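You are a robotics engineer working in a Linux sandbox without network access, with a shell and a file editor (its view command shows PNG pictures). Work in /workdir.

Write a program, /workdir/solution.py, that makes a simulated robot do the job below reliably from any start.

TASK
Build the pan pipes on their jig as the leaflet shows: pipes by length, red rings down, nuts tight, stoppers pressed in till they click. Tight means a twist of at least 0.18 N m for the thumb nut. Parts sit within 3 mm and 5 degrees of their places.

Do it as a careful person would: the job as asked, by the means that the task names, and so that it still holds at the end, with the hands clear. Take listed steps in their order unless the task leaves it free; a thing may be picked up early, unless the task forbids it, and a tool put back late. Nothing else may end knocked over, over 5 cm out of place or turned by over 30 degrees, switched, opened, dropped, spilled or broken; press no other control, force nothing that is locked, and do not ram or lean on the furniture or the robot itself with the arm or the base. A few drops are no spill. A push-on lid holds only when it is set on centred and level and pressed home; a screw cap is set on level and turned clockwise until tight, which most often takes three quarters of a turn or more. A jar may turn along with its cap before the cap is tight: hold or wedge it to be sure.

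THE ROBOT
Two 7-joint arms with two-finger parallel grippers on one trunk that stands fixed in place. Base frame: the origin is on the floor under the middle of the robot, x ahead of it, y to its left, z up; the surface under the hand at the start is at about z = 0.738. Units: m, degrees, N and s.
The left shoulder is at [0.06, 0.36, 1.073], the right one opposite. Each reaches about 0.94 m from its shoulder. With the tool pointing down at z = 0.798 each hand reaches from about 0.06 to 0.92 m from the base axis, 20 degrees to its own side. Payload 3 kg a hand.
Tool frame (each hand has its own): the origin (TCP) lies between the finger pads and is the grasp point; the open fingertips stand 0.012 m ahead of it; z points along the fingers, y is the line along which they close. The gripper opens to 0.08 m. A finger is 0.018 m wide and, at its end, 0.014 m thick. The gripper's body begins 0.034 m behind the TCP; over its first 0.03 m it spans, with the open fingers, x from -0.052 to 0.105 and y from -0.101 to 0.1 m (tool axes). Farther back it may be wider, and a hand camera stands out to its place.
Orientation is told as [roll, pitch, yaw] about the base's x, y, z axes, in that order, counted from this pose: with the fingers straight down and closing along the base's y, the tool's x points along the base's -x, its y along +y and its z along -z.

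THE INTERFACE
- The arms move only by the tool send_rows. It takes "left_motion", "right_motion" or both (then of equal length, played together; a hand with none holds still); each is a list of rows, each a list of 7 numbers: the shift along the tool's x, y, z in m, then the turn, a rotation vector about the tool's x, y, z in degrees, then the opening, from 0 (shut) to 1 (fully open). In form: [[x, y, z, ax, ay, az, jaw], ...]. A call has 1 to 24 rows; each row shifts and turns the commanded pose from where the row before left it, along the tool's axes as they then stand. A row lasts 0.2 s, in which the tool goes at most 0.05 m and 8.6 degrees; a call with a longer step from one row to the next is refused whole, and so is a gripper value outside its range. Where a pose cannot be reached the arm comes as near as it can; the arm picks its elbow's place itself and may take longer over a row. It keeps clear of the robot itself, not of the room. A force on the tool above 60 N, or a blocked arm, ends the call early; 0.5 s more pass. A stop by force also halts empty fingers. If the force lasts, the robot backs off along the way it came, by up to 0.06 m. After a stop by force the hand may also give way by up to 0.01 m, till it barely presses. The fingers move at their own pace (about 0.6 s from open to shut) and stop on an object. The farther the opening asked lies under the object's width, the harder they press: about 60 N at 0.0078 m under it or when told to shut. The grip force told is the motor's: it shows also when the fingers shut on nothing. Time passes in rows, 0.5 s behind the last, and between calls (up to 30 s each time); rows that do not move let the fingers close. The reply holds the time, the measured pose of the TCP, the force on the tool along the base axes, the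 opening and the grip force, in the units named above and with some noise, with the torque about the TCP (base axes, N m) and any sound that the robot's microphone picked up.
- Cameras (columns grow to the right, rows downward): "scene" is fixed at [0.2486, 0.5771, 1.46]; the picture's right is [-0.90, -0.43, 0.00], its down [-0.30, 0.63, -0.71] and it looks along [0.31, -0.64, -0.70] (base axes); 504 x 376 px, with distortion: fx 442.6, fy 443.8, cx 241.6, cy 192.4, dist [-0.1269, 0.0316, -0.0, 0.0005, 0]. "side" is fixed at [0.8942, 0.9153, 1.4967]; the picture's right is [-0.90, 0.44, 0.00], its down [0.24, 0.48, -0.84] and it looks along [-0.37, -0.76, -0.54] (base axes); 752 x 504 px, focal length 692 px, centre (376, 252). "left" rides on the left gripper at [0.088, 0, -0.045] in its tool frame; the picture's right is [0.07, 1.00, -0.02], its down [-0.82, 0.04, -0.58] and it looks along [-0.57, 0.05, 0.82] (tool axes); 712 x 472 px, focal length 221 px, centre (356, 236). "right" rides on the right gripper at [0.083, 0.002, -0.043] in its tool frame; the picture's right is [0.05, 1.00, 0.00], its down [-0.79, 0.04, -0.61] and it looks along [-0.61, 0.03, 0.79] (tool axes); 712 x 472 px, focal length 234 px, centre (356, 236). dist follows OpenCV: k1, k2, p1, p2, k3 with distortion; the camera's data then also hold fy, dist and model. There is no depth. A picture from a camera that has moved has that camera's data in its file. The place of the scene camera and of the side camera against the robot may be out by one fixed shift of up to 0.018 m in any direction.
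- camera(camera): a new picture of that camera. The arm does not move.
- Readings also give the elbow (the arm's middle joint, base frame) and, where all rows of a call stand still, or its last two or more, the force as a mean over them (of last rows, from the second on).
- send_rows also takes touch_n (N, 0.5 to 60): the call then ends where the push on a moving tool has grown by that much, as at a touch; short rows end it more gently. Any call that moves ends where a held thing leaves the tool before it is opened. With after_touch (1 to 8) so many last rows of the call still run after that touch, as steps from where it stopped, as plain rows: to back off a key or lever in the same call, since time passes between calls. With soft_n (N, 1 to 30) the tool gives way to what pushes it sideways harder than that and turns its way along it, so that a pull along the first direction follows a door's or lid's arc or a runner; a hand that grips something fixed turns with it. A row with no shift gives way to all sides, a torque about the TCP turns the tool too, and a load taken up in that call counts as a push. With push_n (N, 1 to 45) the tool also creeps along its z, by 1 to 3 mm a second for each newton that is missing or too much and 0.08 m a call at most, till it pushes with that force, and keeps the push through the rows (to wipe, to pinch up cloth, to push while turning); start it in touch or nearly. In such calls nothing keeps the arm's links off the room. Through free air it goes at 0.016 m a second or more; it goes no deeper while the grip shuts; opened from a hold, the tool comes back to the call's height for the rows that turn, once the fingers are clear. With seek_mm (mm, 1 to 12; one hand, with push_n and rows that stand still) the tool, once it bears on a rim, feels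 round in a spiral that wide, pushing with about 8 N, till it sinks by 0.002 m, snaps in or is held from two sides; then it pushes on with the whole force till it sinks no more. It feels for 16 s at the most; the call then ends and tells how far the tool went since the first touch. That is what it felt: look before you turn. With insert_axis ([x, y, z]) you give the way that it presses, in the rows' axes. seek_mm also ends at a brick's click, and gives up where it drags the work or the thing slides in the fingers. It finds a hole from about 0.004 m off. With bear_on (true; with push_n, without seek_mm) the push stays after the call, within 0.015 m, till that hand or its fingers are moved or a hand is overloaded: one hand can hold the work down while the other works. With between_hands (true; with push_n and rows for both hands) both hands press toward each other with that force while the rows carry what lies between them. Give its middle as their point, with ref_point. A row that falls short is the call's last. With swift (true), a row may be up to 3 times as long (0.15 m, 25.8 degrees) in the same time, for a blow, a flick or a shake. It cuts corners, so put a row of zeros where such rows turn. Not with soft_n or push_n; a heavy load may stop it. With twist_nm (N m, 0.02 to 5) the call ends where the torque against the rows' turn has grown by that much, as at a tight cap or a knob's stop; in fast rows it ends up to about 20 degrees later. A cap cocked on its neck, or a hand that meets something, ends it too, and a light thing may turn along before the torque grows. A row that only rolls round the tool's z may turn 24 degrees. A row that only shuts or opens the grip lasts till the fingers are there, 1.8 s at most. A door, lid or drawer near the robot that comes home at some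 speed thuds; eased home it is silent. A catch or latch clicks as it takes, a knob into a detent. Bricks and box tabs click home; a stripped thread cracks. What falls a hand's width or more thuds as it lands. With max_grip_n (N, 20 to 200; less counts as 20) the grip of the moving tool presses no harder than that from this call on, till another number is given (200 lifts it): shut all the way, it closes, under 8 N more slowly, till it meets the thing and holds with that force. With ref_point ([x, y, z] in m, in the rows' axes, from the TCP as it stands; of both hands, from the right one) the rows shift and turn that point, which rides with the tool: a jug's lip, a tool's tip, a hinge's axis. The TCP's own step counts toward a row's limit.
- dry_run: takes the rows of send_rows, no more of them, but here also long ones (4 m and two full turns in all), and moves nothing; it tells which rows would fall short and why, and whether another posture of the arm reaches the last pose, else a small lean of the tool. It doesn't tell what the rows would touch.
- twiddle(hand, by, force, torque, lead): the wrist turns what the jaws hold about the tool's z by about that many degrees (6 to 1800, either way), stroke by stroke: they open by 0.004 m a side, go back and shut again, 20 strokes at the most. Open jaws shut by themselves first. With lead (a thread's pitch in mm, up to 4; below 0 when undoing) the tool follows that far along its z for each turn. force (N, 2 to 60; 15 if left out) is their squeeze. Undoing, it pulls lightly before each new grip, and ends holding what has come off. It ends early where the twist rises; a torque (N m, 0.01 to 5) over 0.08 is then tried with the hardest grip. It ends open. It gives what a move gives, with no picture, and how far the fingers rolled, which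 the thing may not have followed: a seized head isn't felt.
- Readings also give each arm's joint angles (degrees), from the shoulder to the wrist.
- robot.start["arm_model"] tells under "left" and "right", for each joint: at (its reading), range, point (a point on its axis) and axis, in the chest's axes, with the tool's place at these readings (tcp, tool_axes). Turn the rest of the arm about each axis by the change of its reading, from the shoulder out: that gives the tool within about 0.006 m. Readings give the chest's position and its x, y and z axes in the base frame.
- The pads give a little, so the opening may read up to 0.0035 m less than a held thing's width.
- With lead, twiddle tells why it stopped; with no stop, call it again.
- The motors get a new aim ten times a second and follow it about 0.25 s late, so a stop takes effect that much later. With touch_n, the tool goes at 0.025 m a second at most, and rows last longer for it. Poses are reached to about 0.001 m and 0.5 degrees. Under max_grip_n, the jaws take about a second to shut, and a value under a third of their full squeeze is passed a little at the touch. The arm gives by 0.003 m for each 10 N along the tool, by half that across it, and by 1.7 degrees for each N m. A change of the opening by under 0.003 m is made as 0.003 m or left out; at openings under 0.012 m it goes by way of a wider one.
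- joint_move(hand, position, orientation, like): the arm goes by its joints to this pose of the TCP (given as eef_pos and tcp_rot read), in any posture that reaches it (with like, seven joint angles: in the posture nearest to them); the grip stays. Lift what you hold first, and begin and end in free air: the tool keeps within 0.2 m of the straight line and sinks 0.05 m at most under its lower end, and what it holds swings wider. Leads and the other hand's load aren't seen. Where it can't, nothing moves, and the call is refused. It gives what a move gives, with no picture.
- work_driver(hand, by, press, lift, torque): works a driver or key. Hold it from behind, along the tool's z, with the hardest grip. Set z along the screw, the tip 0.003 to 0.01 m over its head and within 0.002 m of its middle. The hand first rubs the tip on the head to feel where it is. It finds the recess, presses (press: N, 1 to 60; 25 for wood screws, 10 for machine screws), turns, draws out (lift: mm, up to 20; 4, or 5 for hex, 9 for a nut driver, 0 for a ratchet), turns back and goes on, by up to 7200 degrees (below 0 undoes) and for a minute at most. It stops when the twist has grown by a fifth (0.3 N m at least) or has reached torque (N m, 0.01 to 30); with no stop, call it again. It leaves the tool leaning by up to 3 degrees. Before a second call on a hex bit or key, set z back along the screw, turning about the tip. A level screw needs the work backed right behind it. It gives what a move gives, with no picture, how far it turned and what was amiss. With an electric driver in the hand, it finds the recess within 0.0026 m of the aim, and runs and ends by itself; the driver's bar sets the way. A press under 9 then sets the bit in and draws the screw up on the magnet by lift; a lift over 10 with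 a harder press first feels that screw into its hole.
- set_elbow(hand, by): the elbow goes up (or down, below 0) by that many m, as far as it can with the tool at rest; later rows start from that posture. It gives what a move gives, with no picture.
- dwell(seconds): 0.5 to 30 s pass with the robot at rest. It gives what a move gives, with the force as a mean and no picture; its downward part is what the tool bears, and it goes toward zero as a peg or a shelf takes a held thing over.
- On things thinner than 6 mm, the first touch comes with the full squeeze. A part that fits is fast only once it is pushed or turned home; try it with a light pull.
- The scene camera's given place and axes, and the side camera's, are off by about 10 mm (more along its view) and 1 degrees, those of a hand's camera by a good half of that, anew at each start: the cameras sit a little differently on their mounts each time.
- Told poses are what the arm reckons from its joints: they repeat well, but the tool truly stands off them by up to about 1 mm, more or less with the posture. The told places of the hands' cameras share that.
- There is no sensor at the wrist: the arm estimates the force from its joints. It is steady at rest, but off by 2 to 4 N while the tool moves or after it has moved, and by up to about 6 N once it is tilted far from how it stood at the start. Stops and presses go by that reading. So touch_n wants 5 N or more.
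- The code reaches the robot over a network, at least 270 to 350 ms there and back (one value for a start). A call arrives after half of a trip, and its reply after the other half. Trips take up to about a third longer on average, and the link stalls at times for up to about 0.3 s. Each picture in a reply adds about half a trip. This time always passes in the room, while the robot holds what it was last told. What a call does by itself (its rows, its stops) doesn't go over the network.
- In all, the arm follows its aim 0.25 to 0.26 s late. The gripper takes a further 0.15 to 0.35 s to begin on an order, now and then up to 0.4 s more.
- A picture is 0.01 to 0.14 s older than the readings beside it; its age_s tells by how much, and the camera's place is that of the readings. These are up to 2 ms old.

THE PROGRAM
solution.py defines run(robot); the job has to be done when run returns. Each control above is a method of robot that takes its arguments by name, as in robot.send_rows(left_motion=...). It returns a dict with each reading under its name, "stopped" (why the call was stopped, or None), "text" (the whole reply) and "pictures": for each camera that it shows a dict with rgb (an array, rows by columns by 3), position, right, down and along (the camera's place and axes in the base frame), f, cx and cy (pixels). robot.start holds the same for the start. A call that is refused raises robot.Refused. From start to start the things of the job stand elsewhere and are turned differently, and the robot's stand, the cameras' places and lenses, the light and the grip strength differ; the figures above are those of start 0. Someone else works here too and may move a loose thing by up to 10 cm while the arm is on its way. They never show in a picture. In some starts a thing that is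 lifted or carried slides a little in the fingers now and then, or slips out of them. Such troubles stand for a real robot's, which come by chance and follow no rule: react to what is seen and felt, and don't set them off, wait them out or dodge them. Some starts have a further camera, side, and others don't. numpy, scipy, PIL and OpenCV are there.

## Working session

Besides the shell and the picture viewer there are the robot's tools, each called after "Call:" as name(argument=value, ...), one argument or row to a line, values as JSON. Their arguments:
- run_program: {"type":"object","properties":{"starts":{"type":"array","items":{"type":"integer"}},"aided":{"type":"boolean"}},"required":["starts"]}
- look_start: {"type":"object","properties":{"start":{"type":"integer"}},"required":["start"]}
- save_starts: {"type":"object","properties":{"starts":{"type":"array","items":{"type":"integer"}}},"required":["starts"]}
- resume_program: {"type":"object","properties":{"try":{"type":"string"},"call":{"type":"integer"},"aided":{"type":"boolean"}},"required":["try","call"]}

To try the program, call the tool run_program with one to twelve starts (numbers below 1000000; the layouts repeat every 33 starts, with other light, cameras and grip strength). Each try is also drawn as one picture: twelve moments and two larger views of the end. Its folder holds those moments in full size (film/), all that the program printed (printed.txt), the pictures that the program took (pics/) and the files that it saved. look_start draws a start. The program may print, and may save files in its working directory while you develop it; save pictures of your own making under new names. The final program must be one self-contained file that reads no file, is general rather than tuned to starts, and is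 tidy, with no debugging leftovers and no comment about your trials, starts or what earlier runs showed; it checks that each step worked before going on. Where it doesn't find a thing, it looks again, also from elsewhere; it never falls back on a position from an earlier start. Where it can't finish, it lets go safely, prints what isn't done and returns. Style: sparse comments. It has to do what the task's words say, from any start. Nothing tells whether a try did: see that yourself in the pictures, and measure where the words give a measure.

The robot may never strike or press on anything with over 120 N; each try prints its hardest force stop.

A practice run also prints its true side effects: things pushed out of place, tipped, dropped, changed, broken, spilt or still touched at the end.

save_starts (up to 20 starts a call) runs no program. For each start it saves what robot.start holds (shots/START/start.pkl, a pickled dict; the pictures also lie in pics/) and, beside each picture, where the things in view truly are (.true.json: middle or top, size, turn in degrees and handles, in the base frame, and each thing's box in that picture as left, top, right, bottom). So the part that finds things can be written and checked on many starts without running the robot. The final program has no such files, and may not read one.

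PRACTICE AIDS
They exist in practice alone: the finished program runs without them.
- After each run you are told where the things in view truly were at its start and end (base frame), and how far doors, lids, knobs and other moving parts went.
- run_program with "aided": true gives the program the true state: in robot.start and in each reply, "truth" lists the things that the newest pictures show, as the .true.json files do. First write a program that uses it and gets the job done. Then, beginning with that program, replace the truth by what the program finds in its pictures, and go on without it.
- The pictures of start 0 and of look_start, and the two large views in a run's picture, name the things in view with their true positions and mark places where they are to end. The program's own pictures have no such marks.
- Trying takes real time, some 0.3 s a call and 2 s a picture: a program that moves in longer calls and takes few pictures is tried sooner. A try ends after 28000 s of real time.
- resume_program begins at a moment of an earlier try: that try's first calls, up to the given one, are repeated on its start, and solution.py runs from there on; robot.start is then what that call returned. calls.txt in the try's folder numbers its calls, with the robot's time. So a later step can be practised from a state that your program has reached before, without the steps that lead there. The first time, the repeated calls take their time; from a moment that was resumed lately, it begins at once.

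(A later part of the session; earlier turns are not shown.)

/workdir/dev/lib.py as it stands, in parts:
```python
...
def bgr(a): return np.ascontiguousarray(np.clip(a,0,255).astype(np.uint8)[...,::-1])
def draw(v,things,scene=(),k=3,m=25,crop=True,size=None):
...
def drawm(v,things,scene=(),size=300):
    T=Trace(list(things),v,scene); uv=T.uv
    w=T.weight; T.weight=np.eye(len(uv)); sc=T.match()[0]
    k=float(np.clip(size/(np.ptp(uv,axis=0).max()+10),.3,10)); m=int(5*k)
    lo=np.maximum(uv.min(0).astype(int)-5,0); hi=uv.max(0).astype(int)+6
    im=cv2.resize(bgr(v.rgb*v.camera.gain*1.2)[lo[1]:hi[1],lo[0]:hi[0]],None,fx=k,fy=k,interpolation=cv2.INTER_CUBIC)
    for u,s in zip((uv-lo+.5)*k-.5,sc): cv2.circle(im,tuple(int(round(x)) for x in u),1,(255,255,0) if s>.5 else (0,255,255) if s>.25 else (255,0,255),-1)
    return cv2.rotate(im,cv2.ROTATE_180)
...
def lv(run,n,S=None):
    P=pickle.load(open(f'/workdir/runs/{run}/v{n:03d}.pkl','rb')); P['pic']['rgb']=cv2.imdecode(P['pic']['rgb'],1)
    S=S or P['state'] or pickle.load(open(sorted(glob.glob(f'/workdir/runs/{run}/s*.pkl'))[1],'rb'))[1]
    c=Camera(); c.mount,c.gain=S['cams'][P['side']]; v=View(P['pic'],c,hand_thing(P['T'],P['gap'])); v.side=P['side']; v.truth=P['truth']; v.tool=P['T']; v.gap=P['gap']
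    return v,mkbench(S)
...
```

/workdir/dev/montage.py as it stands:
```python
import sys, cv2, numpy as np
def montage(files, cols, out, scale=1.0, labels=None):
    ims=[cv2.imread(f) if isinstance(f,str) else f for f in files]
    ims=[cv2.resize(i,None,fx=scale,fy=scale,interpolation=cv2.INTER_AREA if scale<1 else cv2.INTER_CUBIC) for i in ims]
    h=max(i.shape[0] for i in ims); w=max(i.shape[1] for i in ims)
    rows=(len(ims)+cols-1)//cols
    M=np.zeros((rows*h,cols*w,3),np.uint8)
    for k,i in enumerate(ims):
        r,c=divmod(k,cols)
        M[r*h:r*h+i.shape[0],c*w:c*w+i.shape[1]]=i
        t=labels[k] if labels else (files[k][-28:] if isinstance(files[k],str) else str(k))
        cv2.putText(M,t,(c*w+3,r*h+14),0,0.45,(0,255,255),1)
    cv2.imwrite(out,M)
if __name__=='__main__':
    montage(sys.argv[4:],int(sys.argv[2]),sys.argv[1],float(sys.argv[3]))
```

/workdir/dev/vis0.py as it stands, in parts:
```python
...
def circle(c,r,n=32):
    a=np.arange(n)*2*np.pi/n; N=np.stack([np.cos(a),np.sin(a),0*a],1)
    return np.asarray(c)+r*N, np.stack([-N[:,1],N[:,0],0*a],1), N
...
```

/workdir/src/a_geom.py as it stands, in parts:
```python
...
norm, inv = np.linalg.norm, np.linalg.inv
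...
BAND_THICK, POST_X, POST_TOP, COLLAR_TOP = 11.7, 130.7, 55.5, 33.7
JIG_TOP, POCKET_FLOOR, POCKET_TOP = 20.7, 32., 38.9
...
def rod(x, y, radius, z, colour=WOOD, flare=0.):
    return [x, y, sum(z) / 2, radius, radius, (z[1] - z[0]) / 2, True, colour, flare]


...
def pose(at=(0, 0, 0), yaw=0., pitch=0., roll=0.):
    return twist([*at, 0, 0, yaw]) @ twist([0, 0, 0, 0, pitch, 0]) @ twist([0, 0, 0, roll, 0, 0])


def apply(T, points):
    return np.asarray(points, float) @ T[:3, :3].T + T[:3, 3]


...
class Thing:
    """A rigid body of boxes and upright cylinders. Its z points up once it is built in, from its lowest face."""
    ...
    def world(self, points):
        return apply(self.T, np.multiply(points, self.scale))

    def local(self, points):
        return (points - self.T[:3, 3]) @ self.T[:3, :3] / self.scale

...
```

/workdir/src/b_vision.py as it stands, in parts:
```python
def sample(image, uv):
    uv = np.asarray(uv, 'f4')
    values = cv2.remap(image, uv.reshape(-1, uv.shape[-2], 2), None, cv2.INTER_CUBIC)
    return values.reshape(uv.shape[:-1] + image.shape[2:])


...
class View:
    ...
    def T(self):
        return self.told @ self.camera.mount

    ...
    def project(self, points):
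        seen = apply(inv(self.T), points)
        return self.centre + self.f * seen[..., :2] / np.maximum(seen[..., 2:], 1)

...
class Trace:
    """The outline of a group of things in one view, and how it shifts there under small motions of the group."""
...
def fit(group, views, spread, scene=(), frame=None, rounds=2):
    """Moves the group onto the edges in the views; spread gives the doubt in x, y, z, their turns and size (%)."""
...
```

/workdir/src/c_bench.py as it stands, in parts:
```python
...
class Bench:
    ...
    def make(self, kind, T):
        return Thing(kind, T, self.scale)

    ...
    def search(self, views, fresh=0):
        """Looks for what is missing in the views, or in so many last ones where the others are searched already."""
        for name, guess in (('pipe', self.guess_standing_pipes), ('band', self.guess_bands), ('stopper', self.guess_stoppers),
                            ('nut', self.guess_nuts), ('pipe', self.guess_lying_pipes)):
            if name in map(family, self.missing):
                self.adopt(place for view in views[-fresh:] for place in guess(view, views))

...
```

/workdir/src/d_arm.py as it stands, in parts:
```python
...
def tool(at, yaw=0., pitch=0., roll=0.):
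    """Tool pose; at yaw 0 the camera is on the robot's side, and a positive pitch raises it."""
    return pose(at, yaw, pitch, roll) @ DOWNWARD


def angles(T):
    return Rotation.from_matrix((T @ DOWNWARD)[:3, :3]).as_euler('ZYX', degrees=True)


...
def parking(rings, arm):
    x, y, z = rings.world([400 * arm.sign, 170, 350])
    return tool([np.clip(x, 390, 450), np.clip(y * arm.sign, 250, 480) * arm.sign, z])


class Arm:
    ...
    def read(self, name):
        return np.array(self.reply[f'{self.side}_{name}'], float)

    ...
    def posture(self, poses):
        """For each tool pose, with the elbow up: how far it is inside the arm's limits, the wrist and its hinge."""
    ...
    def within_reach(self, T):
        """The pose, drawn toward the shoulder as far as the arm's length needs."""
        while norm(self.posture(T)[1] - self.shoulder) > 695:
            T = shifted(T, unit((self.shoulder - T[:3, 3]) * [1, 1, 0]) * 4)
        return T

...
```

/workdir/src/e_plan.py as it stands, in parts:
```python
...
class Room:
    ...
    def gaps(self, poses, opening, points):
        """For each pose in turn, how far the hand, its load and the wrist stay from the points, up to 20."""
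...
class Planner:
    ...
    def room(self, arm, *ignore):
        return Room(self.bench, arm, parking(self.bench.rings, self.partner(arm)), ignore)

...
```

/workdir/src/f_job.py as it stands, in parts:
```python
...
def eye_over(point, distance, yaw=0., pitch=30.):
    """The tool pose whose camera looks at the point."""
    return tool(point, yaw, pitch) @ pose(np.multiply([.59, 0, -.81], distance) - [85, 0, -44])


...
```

View /tmp/m.png

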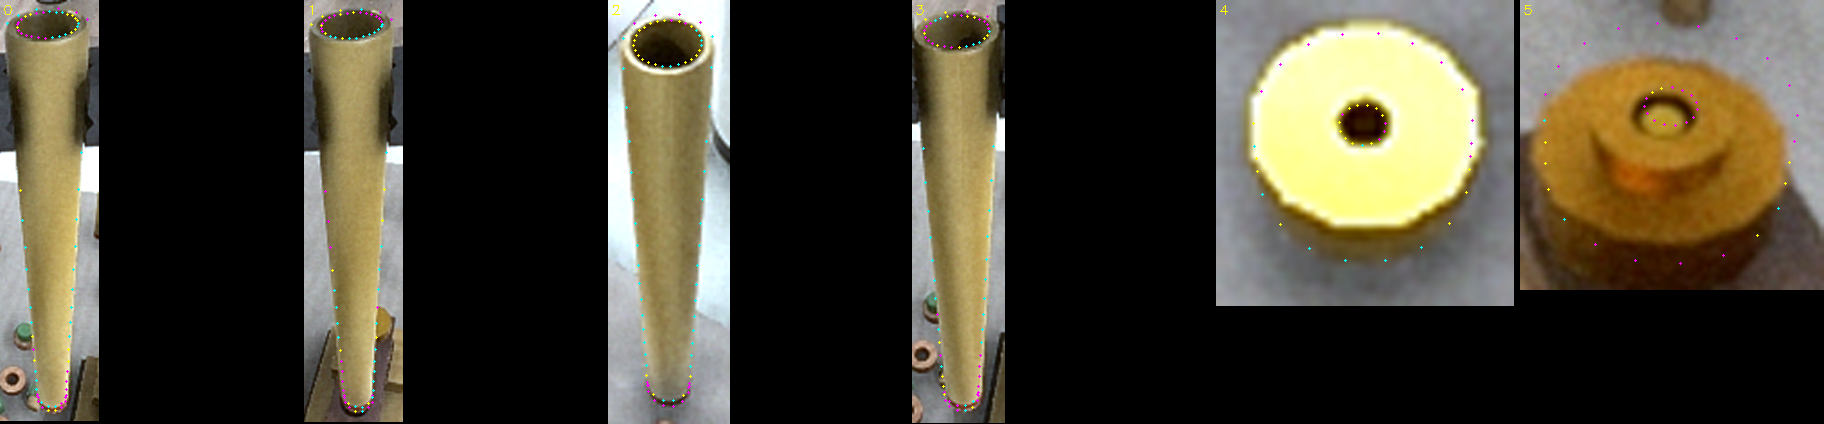

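View /tmp/n.png

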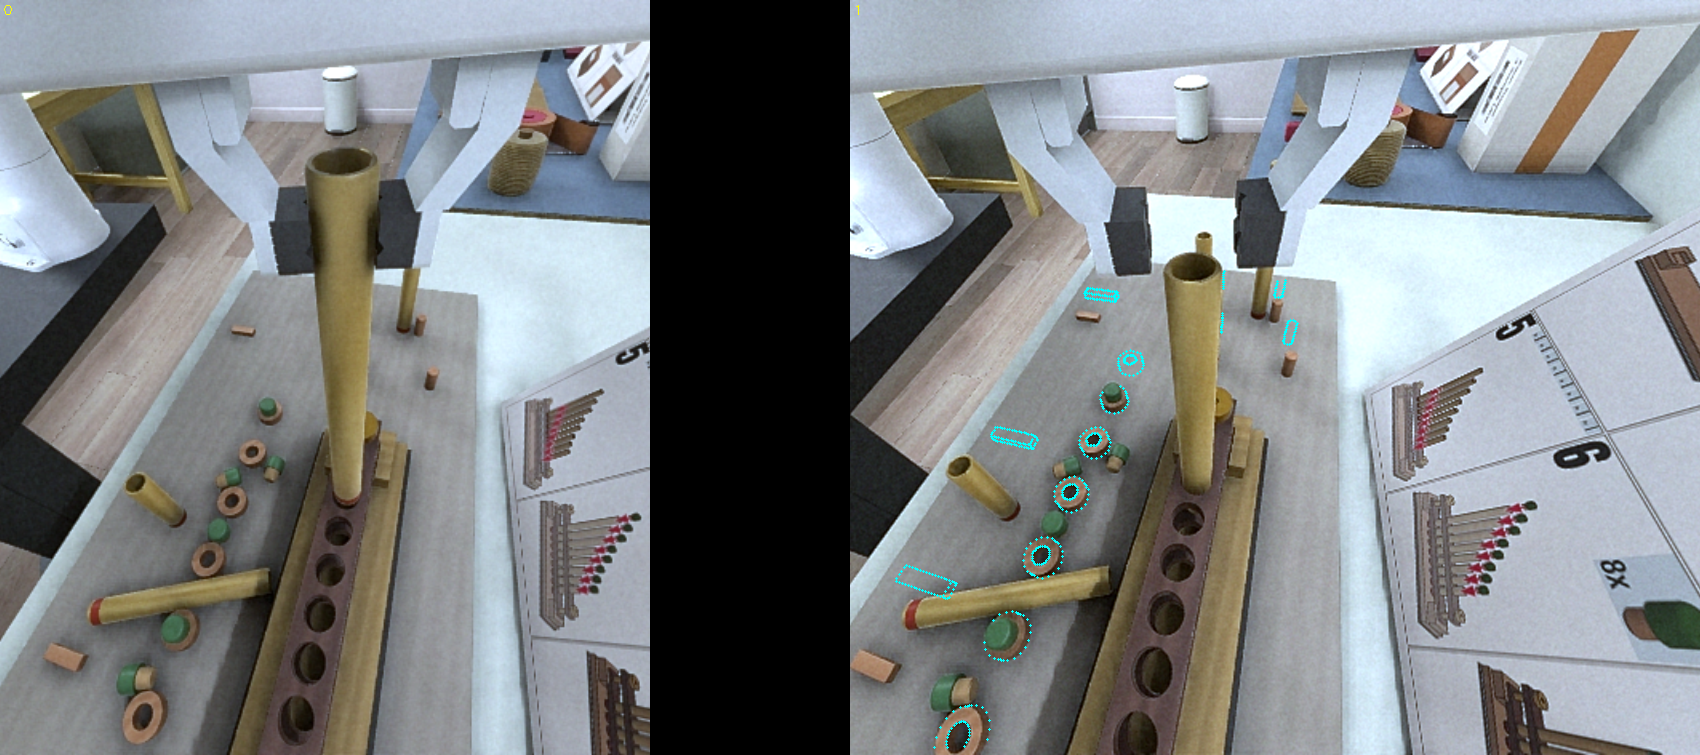

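```bash
cd /workdir/dev; grep -h "out of reach" ../runs/011*/log.txt | tr -s ' ' | sed 's/F \[.*gap//' | sed 's/hand out of reach, approached as far as the arm can//' | cut -c1-260 | head -14; cat > t15.py <<'EOF'
from lib import *
v,B=lv('011_start8',46); t=[t for t in B.loose if t.kind=='nut'][0]
u=v.project(t.world([[x,0,12.4] for x in range(-13,14,3)])); print(sample(v.rgb,u).tolist(),v.camera.gain)
v,B=lv('011_start8',95); L=v.truth['things'] if isinstance(v.truth,dict) else v.truth; print([x for x in L if x['name']=='cane pipe'][0],B.scale)
EOF
OMP_NUM_THREADS=1 python3 t15.py; grep -h "mount" ../runs/01[01]_start8/log.txt | tr -s ' '
```

```text
 198.2 #88 . l 24 [ 456.1 -237.5 1090.4] [0.1, 0.0, 0.0]  36.4 0.1 ['left : row 23 (row 23: the arm would meet the other arm; short by 0.01 m and 0.0 degrees)']
[[72, 42, 0], [245, 188, 71], [244, 193, 77], [248, 207, 93], [26, 3, 0], [34, 5, 0], [252, 220, 110], [247, 211, 97], [249, 212, 101]] [1.08 1.31 1.54]
{'name': 'cane pipe', 'centre': [0.614, -0.054, 0.931], 'size': [0.018, 0.017, 0.209], 'yaw': 65.0, 'tilt': 0, 'foot_top_z': [0.827, 1.036]} 1.0384708259726732
 43.7 #22 mount [-0.01 1.68 -7.55 -0.43 -0.53 0.21] rings [505.05 -73.51 738.96] 84.79 1.0384
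 81.8 #39 mount [-2.94 -1.34 6.64 -0.36 -0.45 0.25] rings [504.89 -73.38 738.27] 84.77 1.0369
 337.5 #151 . r 18 {'twist_nm': 0.2} [ 593.5 -267.4 835.2] [26.5, -0.1, 0.3] F [1.5, -0.8, 0.5] Tz -0.07 gap 24.4 23.2 row 13 (right hand): the torque grew by the amount asked; the co 
 344.0 #155 . r 18 {'twist_nm': 0.2} [ 594.5 -268.3 836. ] [157.6, 0.1, 0.0] F [2.3, -0.8, -0.2] Tz -0.04 gap 23.7 20.7 row 2 (right hand): the torque grew by the amount asked; the com 
 349.6 #159 . r 18 {'twist_nm': 0.2} [ 594.7 -269. 834.9] [152.5, 0.0, 0.0] F [2.0, 0.0, -0.3] Tz -0.09 gap 23.5 24.1 row 2 (right hand): the torque grew by the amount asked; the com 
 355.3 #163 . r 18 {'twist_nm': 0.2} [ 593.9 -268.1 835.4] [143.3, -0.1, 0.0] F [4.2, -0.2, 1.1] Tz -0.09 gap 23.5 23.7 row 3 (right hand): the torque grew by the amount asked; the com 
 361.7 #167 . r 18 {'twist_nm': 0.2} [ 593.9 -268. 835.7] [137.1, -0.1, 0.0] F [3.4, 0.4, -1.4] Tz -0.27 gap 23.5 24.0 row 3 (right hand): the torque grew by the amount asked; the com 
 367.7 #171 . r 18 {'twist_nm': 0.2} [ 594.2 -267.8 835.7] [154.0, 0.0, 0.0] F [2.4, 0.6, -0.8] Tz -0.1 gap 24.4 19.3 row 2 (right hand): the torque grew by the amount asked; the com 
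 373.7 #175 . r 18 {'twist_nm': 0.2} [ 594.7 -268.3 835.5] [156.6, -0.1, 0.0] F [2.2, -0.3, 0.2] Tz -0.02 gap 23.7 15.6 row 2 (right hand): the torque grew by the amount asked; the com 
 379.5 #179 . r 18 {'twist_nm': 0.2} [ 593.3 -268.7 835.4] [146.2, -0.1, 0.0] F [2.9, 0.8, 0.6] Tz -0.14 gap 23.5 23.4 row 3 (right hand): the torque grew by the amount asked; the com 
 385.6 #183 . r 18 {'twist_nm': 0.2} [ 594.3 -268.4 835.6] [141.2, 0.0, 0.0] F [1.7, 1.5, -2.3] Tz -0.13 gap 23.5 23.8 row 3 (right hand): the torque grew by the amount asked; the com 
 391.9 #187 . r 18 {'twist_nm': 0.2} [ 594.1 -268.4 835.6] [138.0, 0.0, -0.1] F [3.8, -1.2, -0.5] Tz -0.16 gap 23.5 23.7 row 3 (right hand): the torque grew by the amount asked; the com 
 412.0 #200 . r 9 {'twist_nm': 0.2} [ 593.7 -267.7 835.6] [158.4, 0.0, -0.1] F [1.9, -1.0, -1.4] Tz -0.06 gap 23.9 16.2 row 2 (right hand): the torque grew by the amount asked; the com 
 417.6 #204 . r 9 {'twist_nm': 0.2} [ 594. -268.1 835.5] [146.6, -0.1, -0.1] F [3.6, -0.2, -0.8] Tz -0.1 gap 23.5 22.7 row 2 (right hand): the torque grew by the amount asked; the com 
 423.6 #208 . r 9 {'twist_nm': 0.2} [ 593.6 -267.8 835.7] [139.7, -0.2, 0.0] F [1.6, -4.6, -1.5] Tz -0.21 gap 23.7 24.1 row 3 (right hand): the torque grew by the amount asked; the com 
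 429.2 #212 . r 9 {'twist_nm': 0.2} [ 593.1 -267.3 835.8] [157.7, -0.1, 0.0] F [3.1, -0.2, -0.1] Tz -0.04 gap 24.4 20.7 row 2 (right hand): the torque grew by the amount asked; the com 
 435.1 #216 . r 9 {'twist_nm': 0.2} [ 592.8 -267.5 835.6] [139.9, 0.0, 0.0] F [3.5, 1.0, 0.5] Tz -0.03 gap 23.5 25.2 row 3 (right hand): the torque grew by the amount asked; the com 
 440.6 #220 . r 9 {'twist_nm': 0.2} [ 593.5 -268. 835.9] [158.9, 0.1, 0.0] F [3.9, -1.4, -0.4] Tz -0.06 gap 24.7 21.3 row 2 (right hand): the torque grew by the amount asked; the com 
 446.6 #224 . r 18 {'twist_nm': 0.2} [ 594.1 -268. 836. ] [141.2, 0.0, 0.0] F [2.9, -1.7, 0.4] Tz -0.16 gap 23.5 23.7 row 3 (right hand): the torque grew by the amount asked; the com 
 451.9 #228 . r 18 {'twist_nm': 0.2} [ 593.4 -266.9 835.8] [158.0, 0.1, 0.1] F [1.7, -2.5, -1.3] Tz -0.26 gap 24.3 18.5 row 2 (right hand): the torque grew by the amount asked; the com 
 457.7 #232 . r 18 {'twist_nm': 0.2} [ 593.5 -267.9 835.7] [142.5, 0.1, 0.0] F [2.7, -1.8, -2.1] Tz -0.24 gap 23.5 24.1 row 3 (right hand): the torque grew by the amount asked; the com 
 463.9 #236 . r 18 {'twist_nm': 0.2} [ 593.6 -267.7 835.7] [136.9, 0.1, 0.0] F [2.7, 0.1, -1.3] Tz -0.33 gap 23.5 25.5 row 3 (right hand): the torque grew by the amount asked; the com 
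 469.9 #240 . r 18 {'twist_nm': 0.2} [ 593.4 -267.3 835.7] [155.7, 0.1, 0.0] F [3.3, 0.8, -0.3] Tz 0.02 gap 24.4 20.3 row 2 (right hand): the torque grew by the amount asked; the com 
 475.7 #244 . r 18 {'twist_nm': 0.2} [ 593.8 -268.5 835.9] [137.7, 0.1, -0.1] F [2.3, -0.4, 1.7] Tz -0.21 gap 23.5 24.3 row 3 (right hand): the torque grew by the amount asked; the com 
 481.5 #248 . r 18 {'twist_nm': 0.2} [ 593.1 -266.9 835.8] [158.5, 0.1, 0.0] F [0.2, -2.7, -2.8] Tz 0.03 gap 24.7 21.4 row 2 (right hand): the torque grew by the amount asked; the com 
 487.2 #252 . r 18 {'twist_nm': 0.2} [ 593.4 -267.3 835.8] [155.7, 0.1, 0.0] F [1.8, -0.1, -1.4] Tz 0.03 gap 23.7 24.2 row 2 (right hand): the torque grew by the amount asked; the com 
 493.4 #256 . r 18 {'twist_nm': 0.2} [ 593.5 -267.5 835.7] [145.7, 0.1, 0.0] F [3.1, -0.8, 0.3] Tz -0.08 gap 23.5 25.1 row 3 (right hand): the torque grew by the amount asked; the com 
 499.3 #260 . r 18 {'twist_nm': 0.2} [ 593.2 -267.4 835.3] [156.9, 0.0, 0.0] F [3.6, 1.0, 0.7] Tz 0.01 gap 24.1 18.6 row 2 (right hand): the torque grew by the amount asked; the com 
 505.4 #264 . r 18 {'twist_nm': 0.2} [ 593.8 -267.9 835.9] [141.2, 0.0, -0.1] F [1.9, -1.3, -0.3] Tz -0.25 gap 23.5 24.2 row 3 (right hand): the torque grew by the amount asked; the com 
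 511.4 #268 . r 18 {'twist_nm': 0.2} [ 594.3 -267.5 836.3] [158.2, 0.2, 0.0] F [4.3, -1.4, -0.5] Tz -0.12 gap 24.4 20.3 row 2 (right hand): the torque grew by the amount asked; the com 
 532.1 #281 . r 9 {'twist_nm': 0.2} [ 593.4 -267.1 836.1] [137.7, -0.1, 0.1] F [3.5, 0.3, -0.1] Tz -0.05 gap 23.7 23.0 row 3 (right hand): the torque grew by the amount asked; the com 
 538.0 #285 . r 9 {'twist_nm': 0.2} [ 592.5 -266.2 835.8] [157.4, 0.1, -0.1] F [3.0, 0.0, -0.5] Tz -0.2 gap 24.7 24.2 row 2 (right hand): the torque grew by the amount asked; the com 
 543.7 #289 . r 9 {'twist_nm': 0.2} [ 592.9 -267.2 835.7] [137.8, 0.1, 0.0] F [3.7, -1.7, -0.3] Tz -0.28 gap 23.7 24.5 row 3 (right hand): the torque grew by the amount asked; the com 
 549.3 #293 . r 9 {'twist_nm': 0.2} [ 592.5 -266.2 836. ] [157.5, -0.1, 0.0] F [2.0, -4.7, 1.0] Tz -0.08 gap 23.7 15.1 row 2 (right hand): the torque grew by the amount asked; the com 
 555.5 #297 . r 9 {'twist_nm': 0.2} [ 592.9 -267.1 836. ] [136.4, -0.2, 0.0] F [2.5, -0.8, -1.2] Tz -0.48 gap 23.7 22.3 row 3 (right hand): the torque grew by the amount asked; the com 
 561.7 #301 . r 9 {'twist_nm': 0.2} [ 592.9 -267. 835.6] [156.4, 0.1, 0.0] F [3.5, -1.0, -1.2] Tz -0.12 gap 24.6 20.2 row 2 (right hand): the torque grew by the amount asked; the com 
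 567.3 #305 . r 18 {'twist_nm': 0.2} [ 593.4 -267. 835.4] [155.7, 0.0, 0.0] F [2.4, -0.8, -0.6] Tz -0.01 gap 23.7 24.1 row 2 (right hand): the torque grew by the amount asked; the com 
 573.6 #309 . r 18 {'twist_nm': 0.2} [ 592.1 -267. 835.5] [144.3, 0.0, -0.1] F [2.0, -1.6, 0.1] Tz -0.08 gap 23.5 25.2 row 3 (right hand): the torque grew by the amount asked; the com 
 579.8 #313 . r 18 {'twist_nm': 0.2} [ 593. -266.5 835.9] [138.1, 0.1, 0.0] F [4.3, -2.1, 1.4] Tz -0.2 gap 23.5 24.0 row 3 (right hand): the torque grew by the amount asked; the com 
 585.8 #317 . r 18 {'twist_nm': 0.2} [ 592.7 -267.4 835.6] [135.2, -0.1, 0.0] F [2.9, -1.3, 0.4] Tz -0.19 gap 23.7 24.8 row 3 (right hand): the torque grew by the amount asked; the com 
 591.7 #321 . r 18 {'twist_nm': 0.2} [ 592.6 -266.4 836.4] [158.0, -0.1, 0.0] F [4.1, -0.6, 2.8] Tz -0.06 gap 25.0 22.5 row 2 (right hand): the torque grew by the amount asked; the com 
 597.5 #325 . r 18 {'twist_nm': 0.2} [ 593.2 -266.7 835.9] [158.2, -0.1, 0.0] F [3.7, -1.7, -0.7] Tz -0.14 gap 24.4 19.2 row 2 (right hand): the torque grew by the amount asked; the com 
 603.1 #329 . r 18 {'twist_nm': 0.2} [ 592.6 -266.8 835.8] [156.7, -0.1, 0.0] F [2.1, -0.6, 1.7] Tz 0.04 gap 23.7 17.3 row 2 (right hand): the torque grew by the amount asked; the com 
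 609.3 #333 . r 18 {'twist_nm': 0.2} [ 592.7 -266.8 835.9] [151.2, -0.1, 0.0] F [3.9, -0.5, -2.4] Tz -0.12 gap 23.5 23.2 row 3 (right hand): the torque grew by the amount asked; the com 
 615.8 #337 . r 18 {'twist_nm': 0.2} [ 592.8 -267.2 835.8] [131.2, -0.2, 0.0] F [2.0, 0.3, -0.1] Tz -0.29 gap 23.5 23.3 row 4 (right hand): the torque grew by the amount asked; the com 
 621.5 #341 . r 18 {'twist_nm': 0.2} [ 593. -267. 836.] [159.3, -0.1, 0.0] F [3.6, 0.1, -1.7] Tz -0.04 gap 25.1 24.0 row 2 (right hand): the torque grew by the amount asked; the com 
 627.5 #345 . r 18 {'twist_nm': 0.2} [ 593.3 -266.8 836.2] [158.6, 0.0, 0.0] F [2.4, -0.7, -2.0] Tz -0.06 gap 24.2 19.9 row 2 (right hand): the torque grew by the amount asked; the com 
 633.2 #349 . r 18 {'twist_nm': 0.2} [ 592.9 -266.8 836. ] [146.5, 0.0, 0.0] F [2.7, -0.1, 0.1] Tz -0.07 gap 23.5 24.8 row 3 (right hand): the torque grew by the amount asked; the com 
 653.5 #362 . r 9 {'twist_nm': 0.2} [ 592.9 -265.8 835.4] [136.1, -0.3, 0.0] F [2.5, -1.5, 0.5] Tz -0.15 gap 23.5 24.3 row 3 (right hand): the torque grew by the amount asked; the com 
 659.2 #366 . r 9 {'twist_nm': 0.2} [ 591.8 -266.2 836.2] [156.9, 0.1, -0.1] F [3.3, -1.2, -0.2] Tz 0.06 gap 24.7 20.2 row 2 (right hand): the torque grew by the amount asked; the com 
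 665.2 #370 . r 9 {'twist_nm': 0.2} [ 592.3 -266.7 834.5] [139.1, -0.1, -0.1] F [2.9, 0.5, -0.9] Tz -0.28 gap 23.7 25.3 row 3 (right hand): the torque grew by the amount asked; the com 
 670.9 #374 . r 9 {'twist_nm': 0.2} [ 592.1 -267.2 835.6] [156.5, 0.0, 0.0] F [3.1, -0.4, -1.4] Tz 0.01 gap 24.3 17.8 row 2 (right hand): the torque grew by the amount asked; the com 
 677.0 #378 . r 9 {'twist_nm': 0.2} [ 592.4 -266.7 835.5] [139.9, 0.0, 0.0] F [3.2, -0.6, -1.3] Tz -0.16 gap 23.5 24.9 row 3 (right hand): the torque grew by the amount asked; the com 
 682.5 #382 . r 9 {'twist_nm': 0.2} [ 592.1 -265.8 835.7] [156.5, 0.0, 0.0] F [3.1, -1.0, 0.2] Tz -0.06 gap 23.8 13.9 row 2 (right hand): the torque grew by the amount asked; the com 
 688.4 #386 . r 18 {'twist_nm': 0.2} [ 592.1 -267.3 835.3] [140.7, 0.0, -0.1] F [1.9, 0.7, 0.7] Tz -0.2 gap 23.5 25.6 row 3 (right hand): the torque grew by the amount asked; the com 
 693.8 #390 . r 18 {'twist_nm': 0.2} [ 592.5 -266. 835.6] [158.2, 0.1, 0.0] F [2.6, -2.4, -0.5] Tz -0.07 gap 24.4 19.8 row 2 (right hand): the torque grew by the amount asked; the com 
 699.3 #394 . r 18 {'twist_nm': 0.2} [ 592. -266.1 835.4] [158.8, 0.2, 0.0] F [2.1, -2.1, 0.8] Tz 0.04 gap 23.7 17.3 row 2 (right hand): the torque grew by the amount asked; the com 
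 705.6 #398 . r 18 {'twist_nm': 0.2} [ 593.1 -267.5 835.3] [133.5, 0.0, -0.1] F [3.7, 0.9, -1.0] Tz -0.37 gap 23.5 25.9 row 4 (right hand): the torque grew by the amount asked; the com 
 711.7 #402 . r 18 {'twist_nm': 0.2} [ 592. -266.4 835.7] [158.3, 0.1, 0.0] F [3.5, 2.1, -0.6] Tz -0.26 gap 25.1 24.5 row 2 (right hand): the torque grew by the amount asked; the com 
 717.8 #406 . r 18 {'twist_nm': 0.2} [ 592.3 -266.5 835.6] [135.1, 0.0, 0.0] F [2.8, -0.3, -1.1] Tz 0.06 gap 23.7 25.6 row 3 (right hand): the torque grew by the amount asked; the com 
 723.9 #410 . r 18 {'twist_nm': 0.2} [ 592.1 -266.6 835.5] [157.7, 0.1, 0.0] F [4.1, -0.7, -0.3] Tz -0.29 gap 25.0 23.1 row 2 (right hand): the torque grew by the amount asked; the com 
 729.7 #414 . r 18 {'twist_nm': 0.2} [ 592.1 -266.2 835.5] [157.8, 0.0, 0.0] F [2.6, 1.4, -0.4] Tz 0.01 gap 24.3 17.6 row 2 (right hand): the torque grew by the amount asked; the com 
 735.5 #418 . r 18 {'twist_nm': 0.2} [ 592.5 -267. 835.7] [144.0, 0.0, 0.0] F [1.6, 1.5, -0.4] Tz -0.13 gap 23.5 24.4 row 3 (right hand): the torque grew by the amount asked; the com 
 741.6 #422 . r 18 {'twist_nm': 0.2} [ 593.1 -266.7 834.8] [138.4, -0.1, -0.1] F [3.0, 0.0, 1.2] Tz -0.11 gap 23.5 23.5 row 3 (right hand): the torque grew by the amount asked; the com 
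 747.3 #426 . r 18 {'twist_nm': 0.2} [ 592. -266.1 835.8] [159.2, 0.0, 0.0] F [1.8, -1.0, -0.2] Tz -0.01 gap 24.7 21.2 row 2 (right hand): the torque grew by the amount asked; the com 
 753.4 #430 . r 18 {'twist_nm': 0.2} [ 591.8 -266.5 835.6] [144.8, -0.1, 0.0] F [3.8, -0.1, 0.1] Tz -0.24 gap 23.5 24.2 row 3 (right hand): the torque grew by the amount asked; the com 
 43.6 #22 mount [ 0.06 1.74 -7.39 -0.4 -0.54 0.24] rings [505. -73.55 738.79] 84.76 1.0382
 81.3 #39 mount [-2.89 -1.3 6.31 -0.39 -0.46 0.29] rings [504.85 -73.34 738.67] 84.71 1.0370
 327.1 #146 . r 9 {'twist_nm': 0.2} [ 594.1 -269.6 835.5] [142.1, -0.1, 0.2] F [0.1, -1.8, 5.2] Tz -0.06 gap 24.8 24.0 row 3 (right hand): the torque grew by the amount asked; the com 
 389.9 #175 . r 9 {'twist_nm': 0.2} [ 594.2 -271.8 835.5] [94.3, 0.0, -0.2] F [4.0, 0.2, -0.8] Tz -0.23 gap 23.5 25.3 row 5 (right hand): the torque grew by the amount asked; the com 
 396.0 #179 . r 9 {'twist_nm': 0.2} [ 594.2 -271.8 835.8] [155.8, -0.1, 0.0] F [2.2, -1.3, -1.3] Tz 0.1 gap 23.7 24.3 row 2 (right hand): the torque grew by the amount asked; the com 
 398.7 #180 . r 23 {'twist_nm': 0.32} [ 594.2 -272. 835.6] [140.6, -0.1, 0.0] F [2.6, -1.7, -2.0] Tz -0.11 gap 23.5 23.7 row 6 (right hand): the torque grew by the amount asked; the com 
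 848.4 #388 . r 10 {'twist_nm': 0.2} [618.6 -2.1 835.3] [100.1, -0.1, -0.1] F [2.0, 1.7, -1.0] Tz -0.05 gap 23.5 24.3 row 3 (right hand): the torque grew by the amount asked; the com 
 849.9 #389 . r 16 {'twist_nm': 0.32} [617.5 -1.3 835.4] [95.5, -0.1, -0.1] F [2.3, -1.2, -1.6] Tz -0.04 gap 23.5 24.0 row 3 (right hand): the torque grew by the amount asked; the com 
```

```bash
cd /workdir/dev; cat > t14.py <<'EOF'
from lib import *
import re
ims=[]
ns=[int(m) for m in re.findall(r'look v(\d+) \w+ follow_load',open('../runs/011_start8/log.txt').read()) if int(m)>=94]
print(ns)
for n in ns[:12]:
    v,B=lv('011_start8',n); t=B.held[0]
    L=v.truth['things'] if isinstance(v.truth,dict) else v.truth
    x=min([x for x in L if x['name']=='cane pipe'],key=lambda x:norm(np.array(x['centre'])*1000-t.middle))
    print(n,t.kind,'true centre in tool',apply(inv(v.tool),np.array(x['centre'])*1000),x['tilt'])
    nominal=B.make(t.kind,v.tool@inv(tool([0,0,t.height*t.scale-15])))
    u=v.project(nominal.world([0,0,5])).astype(int); k=8; r=17
    im=cv2.resize(bgr(v.rgb*v.camera.gain*1.2)[u[1]-r:u[1]+r,u[0]-r:u[0]+r],None,fx=k,fy=k,interpolation=cv2.INTER_CUBIC)
    for p in (Trace([nominal],v,[]).uv-(u-r)+.5)*k-.5: cv2.circle(im,tuple(int(round(q)) for q in p),1,(255,255,0),-1)
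    ims.append(cv2.rotate(im,cv2.ROTATE_180))
montage(ims,6,'/tmp/m.png')
EOF
OMP_NUM_THREADS=1 python3 t14.py
```

```text
[94, 95, 96, 97, 98, 102, 103, 104, 105, 111, 112, 113, 114]
94 pipe 1 true centre in tool [-0.7   0.05 90.5 ] 0
95 pipe 1 true centre in tool [-0.7   0.62 91.2 ] 0
96 pipe 1 true centre in tool [ 0.46 -0.08 90.72] 1
97 pipe 1 true centre in tool [ 0.4   0.28 89.9 ] 0
98 pipe 1 true centre in tool [ 0.51 -0.22 90.72] 1
102 pipe 2 true centre in tool [-0.73 -0.4  88.81] 1
103 pipe 2 true centre in tool [-0.49 -0.3  88.32] 1
104 pipe 2 true centre in tool [ 1.23  1.5  87.38] 3
105 pipe 2 true centre in tool [ 1.25  1.12 87.33] 2
111 pipe 2 true centre in tool [-0.86 -0.48 87.7 ] 0
112 pipe 2 true centre in tool [-0.1  -0.25 88.61] 1
113 pipe 2 true centre in tool [ 1.44  0.29 87.39] 3
```

View /tmp/m.png

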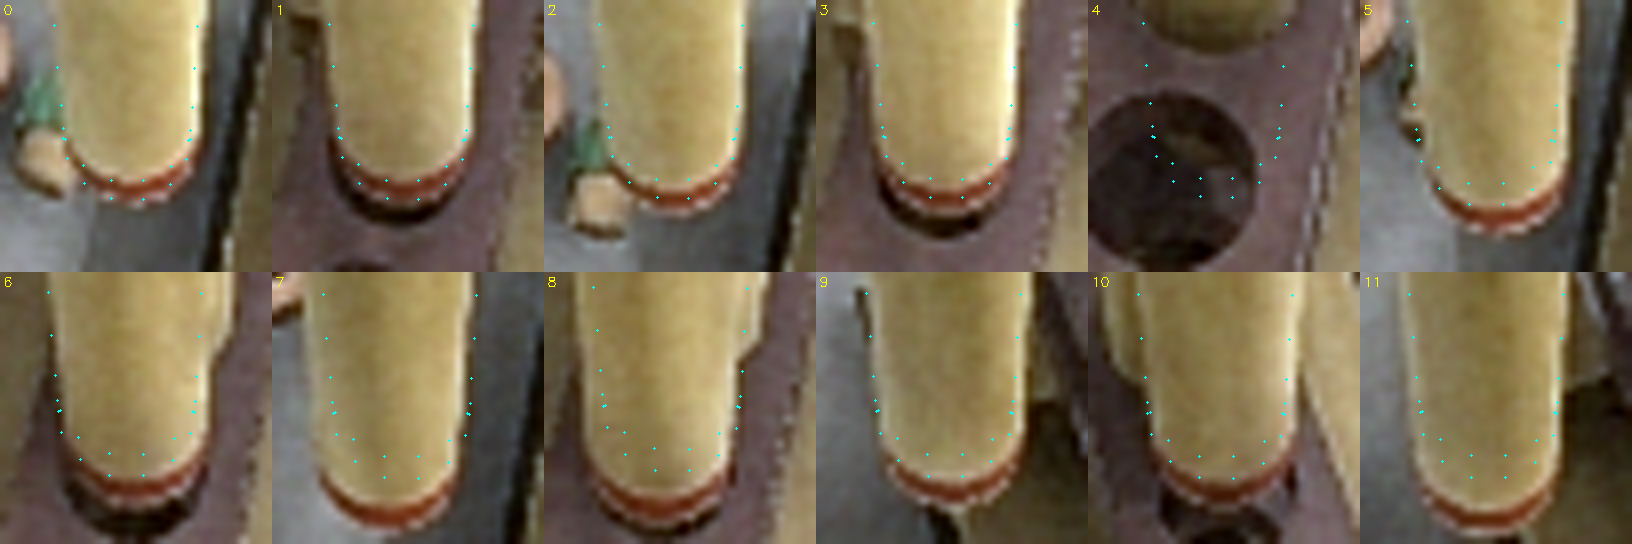

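```bash
cd /workdir/dev; cat > t14.py <<'EOF'
from lib import *
import re
def looks(run,who): return [int(m) for m in re.findall(r'look v(\d+) \w+ '+who,open(f'../runs/{run}/log.txt').read())]
for run,n,d in (('011_start8',94,15),('011_start8',102,5),('011_start8',111,5)):
    v,B=lv(run,n); t=B.held[0]; L=t.height; out=[]
    for r,ri in ((8.2,6.1),(8.3,6.1),(8.4,6.1),(8.5,6.1),(8.4,6.3),(8.4,6.5),(8.4,6.7)):
        m=Thing(t.kind,v.tool@inv(tool([0,0,L*t.scale-d])),t.scale,(np.array([rod(0,0,r,(L-70,L))]),[(0,0,L,ri)])); T0=m.T
        s=fit([m],[v],(3,.5,3,.3,0,0),(),v.tool,3); out.append('%.1f/%.1f %.2f %s'%(r,ri,s,(inv(v.tool)@m.T-inv(v.tool)@T0)[[0,2],3].round(1)))
    print(n,' | '.join(out))
ims=[]
ns=looks('011_start1','follow_load'); print(ns)
for n in (ns[6],ns[7],ns[9],ns[10]):
    v,B=lv('011_start1',n); v.carried.append(B.held[0]); B.held[0].T=B.held[0].T
    v2,B2=lv('011_start1',n+1)
    ims.append(draw(v,B2.built[1:3],B2.things,size=520))
montage(ims,4,'/tmp/m.png')
EOF
OMP_NUM_THREADS=1 python3 t14.py
```

```text
94 8.2/6.1 0.54 [-0.1  0.8] | 8.3/6.1 0.55 [-1.   1.2] | 8.4/6.1 0.55 [-1.9  1.6] | 8.5/6.1 0.56 [-2.7  1.9] | 8.4/6.3 0.54 [-2.3  1.6] | 8.4/6.5 0.57 [-1.2  0.8] | 8.4/6.7 0.59 [-1.8  1. ]
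102 8.2/6.1 0.57 [-0.2  0.6] | 8.3/6.1 0.57 [-1.8  1.5] | 8.4/6.1 0.57 [-2.6  1.9] | 8.5/6.1 0.56 [-3.3  2.3] | 8.4/6.3 0.57 [-2.7  1.8] | 8.4/6.5 0.58 [ 0.6 -0.4] | 8.4/6.7 0.61 [-1.6  0.7]
111 8.2/6.1 0.56 [ 5.3 -2.7] | 8.3/6.1 0.55 [ 2.7 -1.5] | 8.4/6.1 0.51 [ 1.9 -1.1] | 8.5/6.1 0.50 [-0.  -0.2] | 8.4/6.3 0.57 [ 2.  -1.1] | 8.4/6.5 0.58 [ 1.3 -0.8] | 8.4/6.7 0.57 [-0.3  0. ]
[19, 20, 21, 25, 26, 27, 31, 32, 33, 39, 40, 41]
```

View /tmp/m.png

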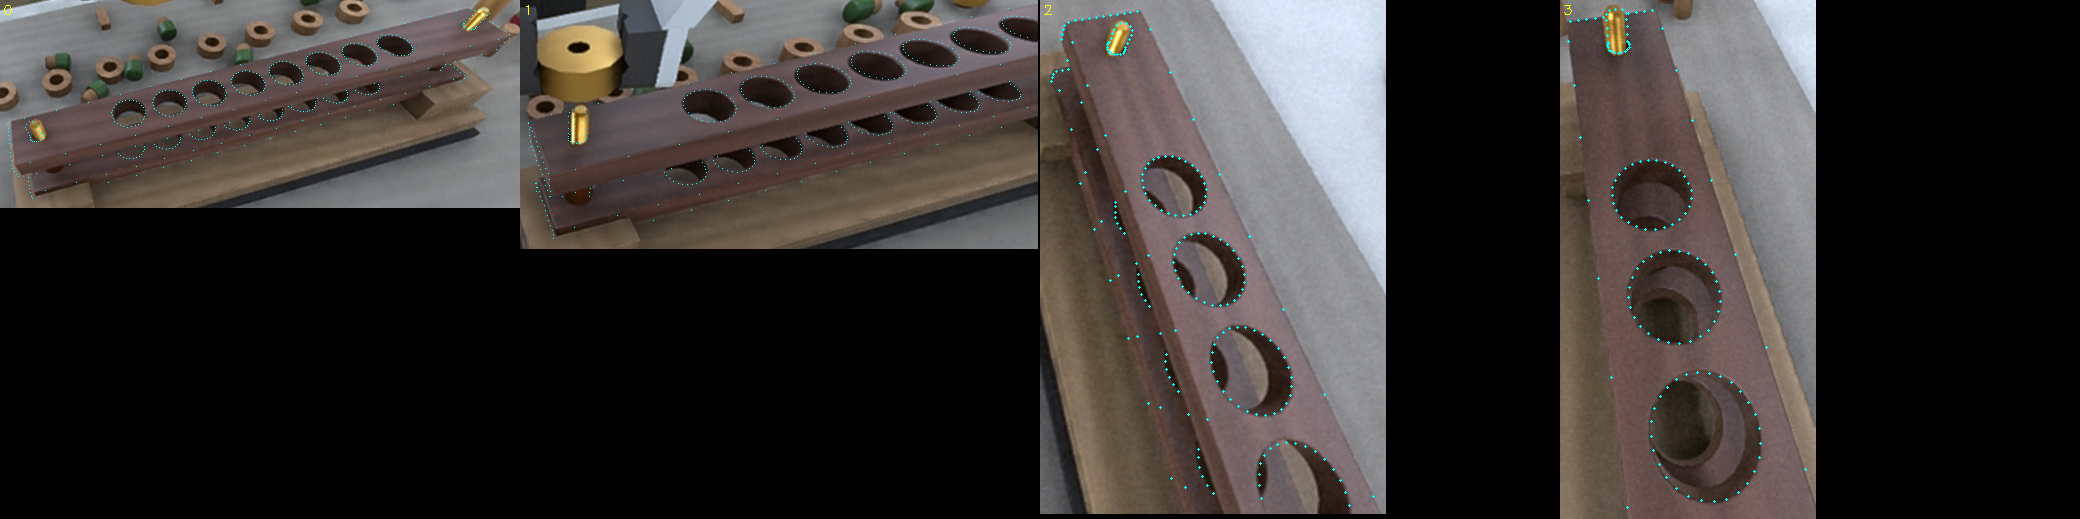

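```bash
cd /workdir/dev; cat >> lib.py <<'EOF'
import re
def looks(run,who,step=''):
    out=[];cur=''
    for l in open(f'/workdir/runs/{run}/log.txt'):
        if ' STEP ' in l: cur=l
        m=re.search(r'look v(\d+) \w+ '+who,l)
        if m and step in cur: out.append(int(m[1]))
    return out
def truths(v): return v.truth['things'] if isinstance(v.truth,dict) else v.truth
EOF
cat > t14.py <<'EOF'
from lib import *
ims=[]
for run in ('011_start1','011_start8','011_start14'):
  for nm,s in (('right nut',-1),('left nut',1)):
    ns=looks(run,'follow_load','fit the '+nm)[-3:-1]
    V=[]
    for n in ns:
        v,B=lv(run,n); v.carried.append(B.held[0]); V.append(v)
    _,B=lv(run,ns[-1]+1)
    b=B.built[2]; t=B.make(b.kind,b.T); sc=fit([t],V,(1.5,1.5,1,0,.3,.5),set(B.things)-{b},rounds=3)
    o='band %.2f %s'%(sc,B.jig.local(t.world([s*80,0,BAND_THICK]))-[s*80,0,0])
    for r,top in ((2.8,POST_TOP),(2.5,POST_TOP),(2.3,POST_TOP)):
        p=Thing('post',B.jig.T@pose([s*POST_X*B.scale,0,POCKET_FLOOR*B.scale]),B.scale,(np.array([rod(0,0,r,(top-30,top))]),[]))
        sc=fit([p],V,(1.2,1.2,1,0,0,0),[t],rounds=3); o+=' | %.1f %.2f %s'%(r,sc,t.local(p.world([0,0,top])))
    print(run,nm,o)
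    ims+=[drawm(v,[p],[t],200) for v in V]
montage(ims,12,'/tmp/m.png')
EOF
OMP_NUM_THREADS=1 python3 t14.py
```

```text
011_start1 right nut band 0.72 [ 0.93  1.51 75.71] | 2.8 0.70 [-129.89    0.42   22.33] | 2.5 0.70 [-129.59   -0.65   23.58] | 2.3 0.68 [-129.73   -0.82   23.81]
011_start1 left nut band 0.60 [-0.02 -0.02 77.47] | 2.8 0.61 [131.3    0.49  22.45] | 2.5 0.64 [131.6    0.57  22.45] | 2.3 0.65 [131.64   0.7   22.56]
011_start8 right nut band 0.72 [ 0.37  0.49 76.79] | 2.8 0.62 [-129.79   -0.22   21.47] | 2.5 0.54 [-129.67   -0.6    21.7 ] | 2.3 0.51 [-129.18    0.18   20.71]
011_start8 left nut band 0.56 [-0.02  0.33 76.8 ] | 2.8 0.56 [131.    -0.34  21.87] | 2.5 0.53 [129.83  -1.13  23.  ] | 2.3 0.51 [129.87  -1.21  22.96]
011_start14 right nut band 0.73 [ 0.52  0.73 76.66] | 2.8 0.58 [-130.35   -0.19   22.77] | 2.5 0.59 [-130.6    0.3   21.8] | 2.3 0.56 [-130.37    1.87   20.76]
011_start14 left nut band 0.57 [ 0.05 -0.12 76.95] | 2.8 0.58 [130.45   1.49  23.2 ] | 2.5 0.54 [131.6    0.19  22.16] | 2.3 0.46 [131.4    0.28  22.47]
```

View /tmp/m.png

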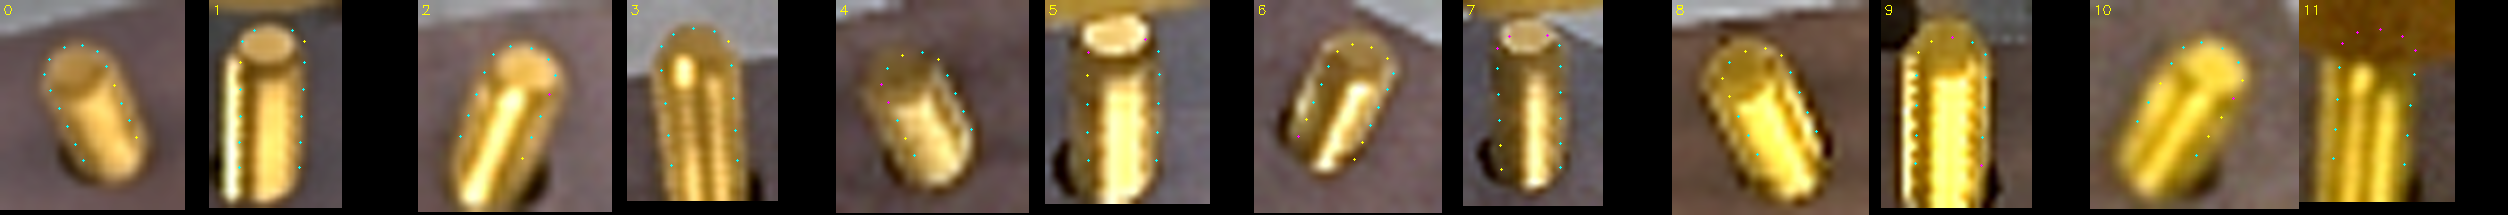

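```bash
cd /workdir/dev; ./lg 011_start14 323 328 a | cut -c1-150; cat > t14.py <<'EOF'
from lib import *
class R: pass
def mkarms(Ts):
    r=R(); r.start={}
    for s,T in Ts.items(): r.start.update({s+'_eef_pos':T[:3,3]/1000,s+'_tcp_rot':angles(T)[::-1],s+'_finger_gap':.03})
    return [Arm(r,s) for s in Ts]
if __name__=='__main__':
  v,B=lv('011_start14',57)
  A=mkarms({'right':tool([400,-400,1100]),'left':tool([400,400,1100])}); P=Planner(B,A)
  for a in A: a.aim=parking(B.rings,a); print(a.aim[:3,3],a.posture(a.aim)[0])
  for sp in [(x, -90, 0) for x in (-330, -210, -70, 70, 210, 330)] + [(x, 70, 0) for x in (-280, -100, 100, 280)]:
    g=eye_over(B.rings.world(sp),350); print(sp,g[:3,3].round(),[(a.posture(a.within_reach(g))[0].round(),round(next(P.room(a).gaps([a.within_reach(g)],80,P.room(a).points)))) for a in A])
EOF
OMP_NUM_THREADS=1 python3 t14.py; cp t14.py fake.py
```

```text
 663.6 #323 look v058 left look_at
 663.6 #323 search [] missing ['nut']
 668.6 #324 . l 17 [ 449. 375.9 1093.3] [0.5, 0.1, -0.2] F [0.0, 0.8, 1.5] Tz 0.11 gap 80.0 0.0 
 668.6 #324 TROUBLE Trouble('no free way for the right arm') 
 671.2 #325 . r 4 [ 392.9 -401.8 1093.8] [0.1, 0.0, 0.0] F [1.7, 0.6, -0.5] Tz 0.0 gap 31.0 0.0 
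 672.8 #326 . l 4 [ 449. 376. 1093.3] [0.5, 0.1, -0.2] F [0.1, 0.9, 1.5] Tz 0.11 gap 80.0 0.1 
 672.8 #326 TROUBLE Trouble('no free way for the right arm') 
 675.3 #327 . r 4 [ 392.9 -401.8 1093.8] [0.1, 0.0, 0.0] F [1.8, 0.6, -0.6] Tz 0.0 gap 31.0 0.1 
 676.9 #328 . l 4 [ 449.1 376. 1093.3] [0.5, 0.1, -0.2] F [0.1, 0.9, 1.5] Tz 0.1 gap 80.0 0.0 
 676.9 #328 TROUBLE Trouble('no free way for the right arm') 
[ 392.89 -401.37 1093.43] [28.04]
[ 450.    377.92 1093.43] [49.19]
(-330, -90, 0) [ 666. -355. 1019.] [(array([26.]), 20), (array([8.]), 20)]
(-210, -90, 0) [ 676. -238. 1019.] [(array([17.]), 20), (array([7.]), 20)]
(-70, -90, 0) [ 688. -101. 1019.] [(array([7.]), 20), (array([8.]), 20)]
(70, -90, 0) [ 699.   35. 1019.] [(array([7.]), 20), (array([8.]), 20)]
(210, -90, 0) [ 711.  171. 1019.] [(array([7.]), 20), (array([8.]), 20)]
(330, -90, 0) [ 721.  288. 1019.] [(array([8.]), 20), (array([8.]), 20)]
(-280, 70, 0) [ 515. -293. 1019.] [(array([57.]), 20), (array([7.]), -11)]
(-100, 70, 0) [ 530. -117. 1019.] [(array([56.]), 20), (array([12.]), 20)]
(100, 70, 0) [ 546.   77. 1019.] [(array([18.]), 20), (array([54.]), 20)]
(280, 70, 0) [ 561.  253. 1019.] [(array([8.]), 4), (array([54.]), 20)]
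```

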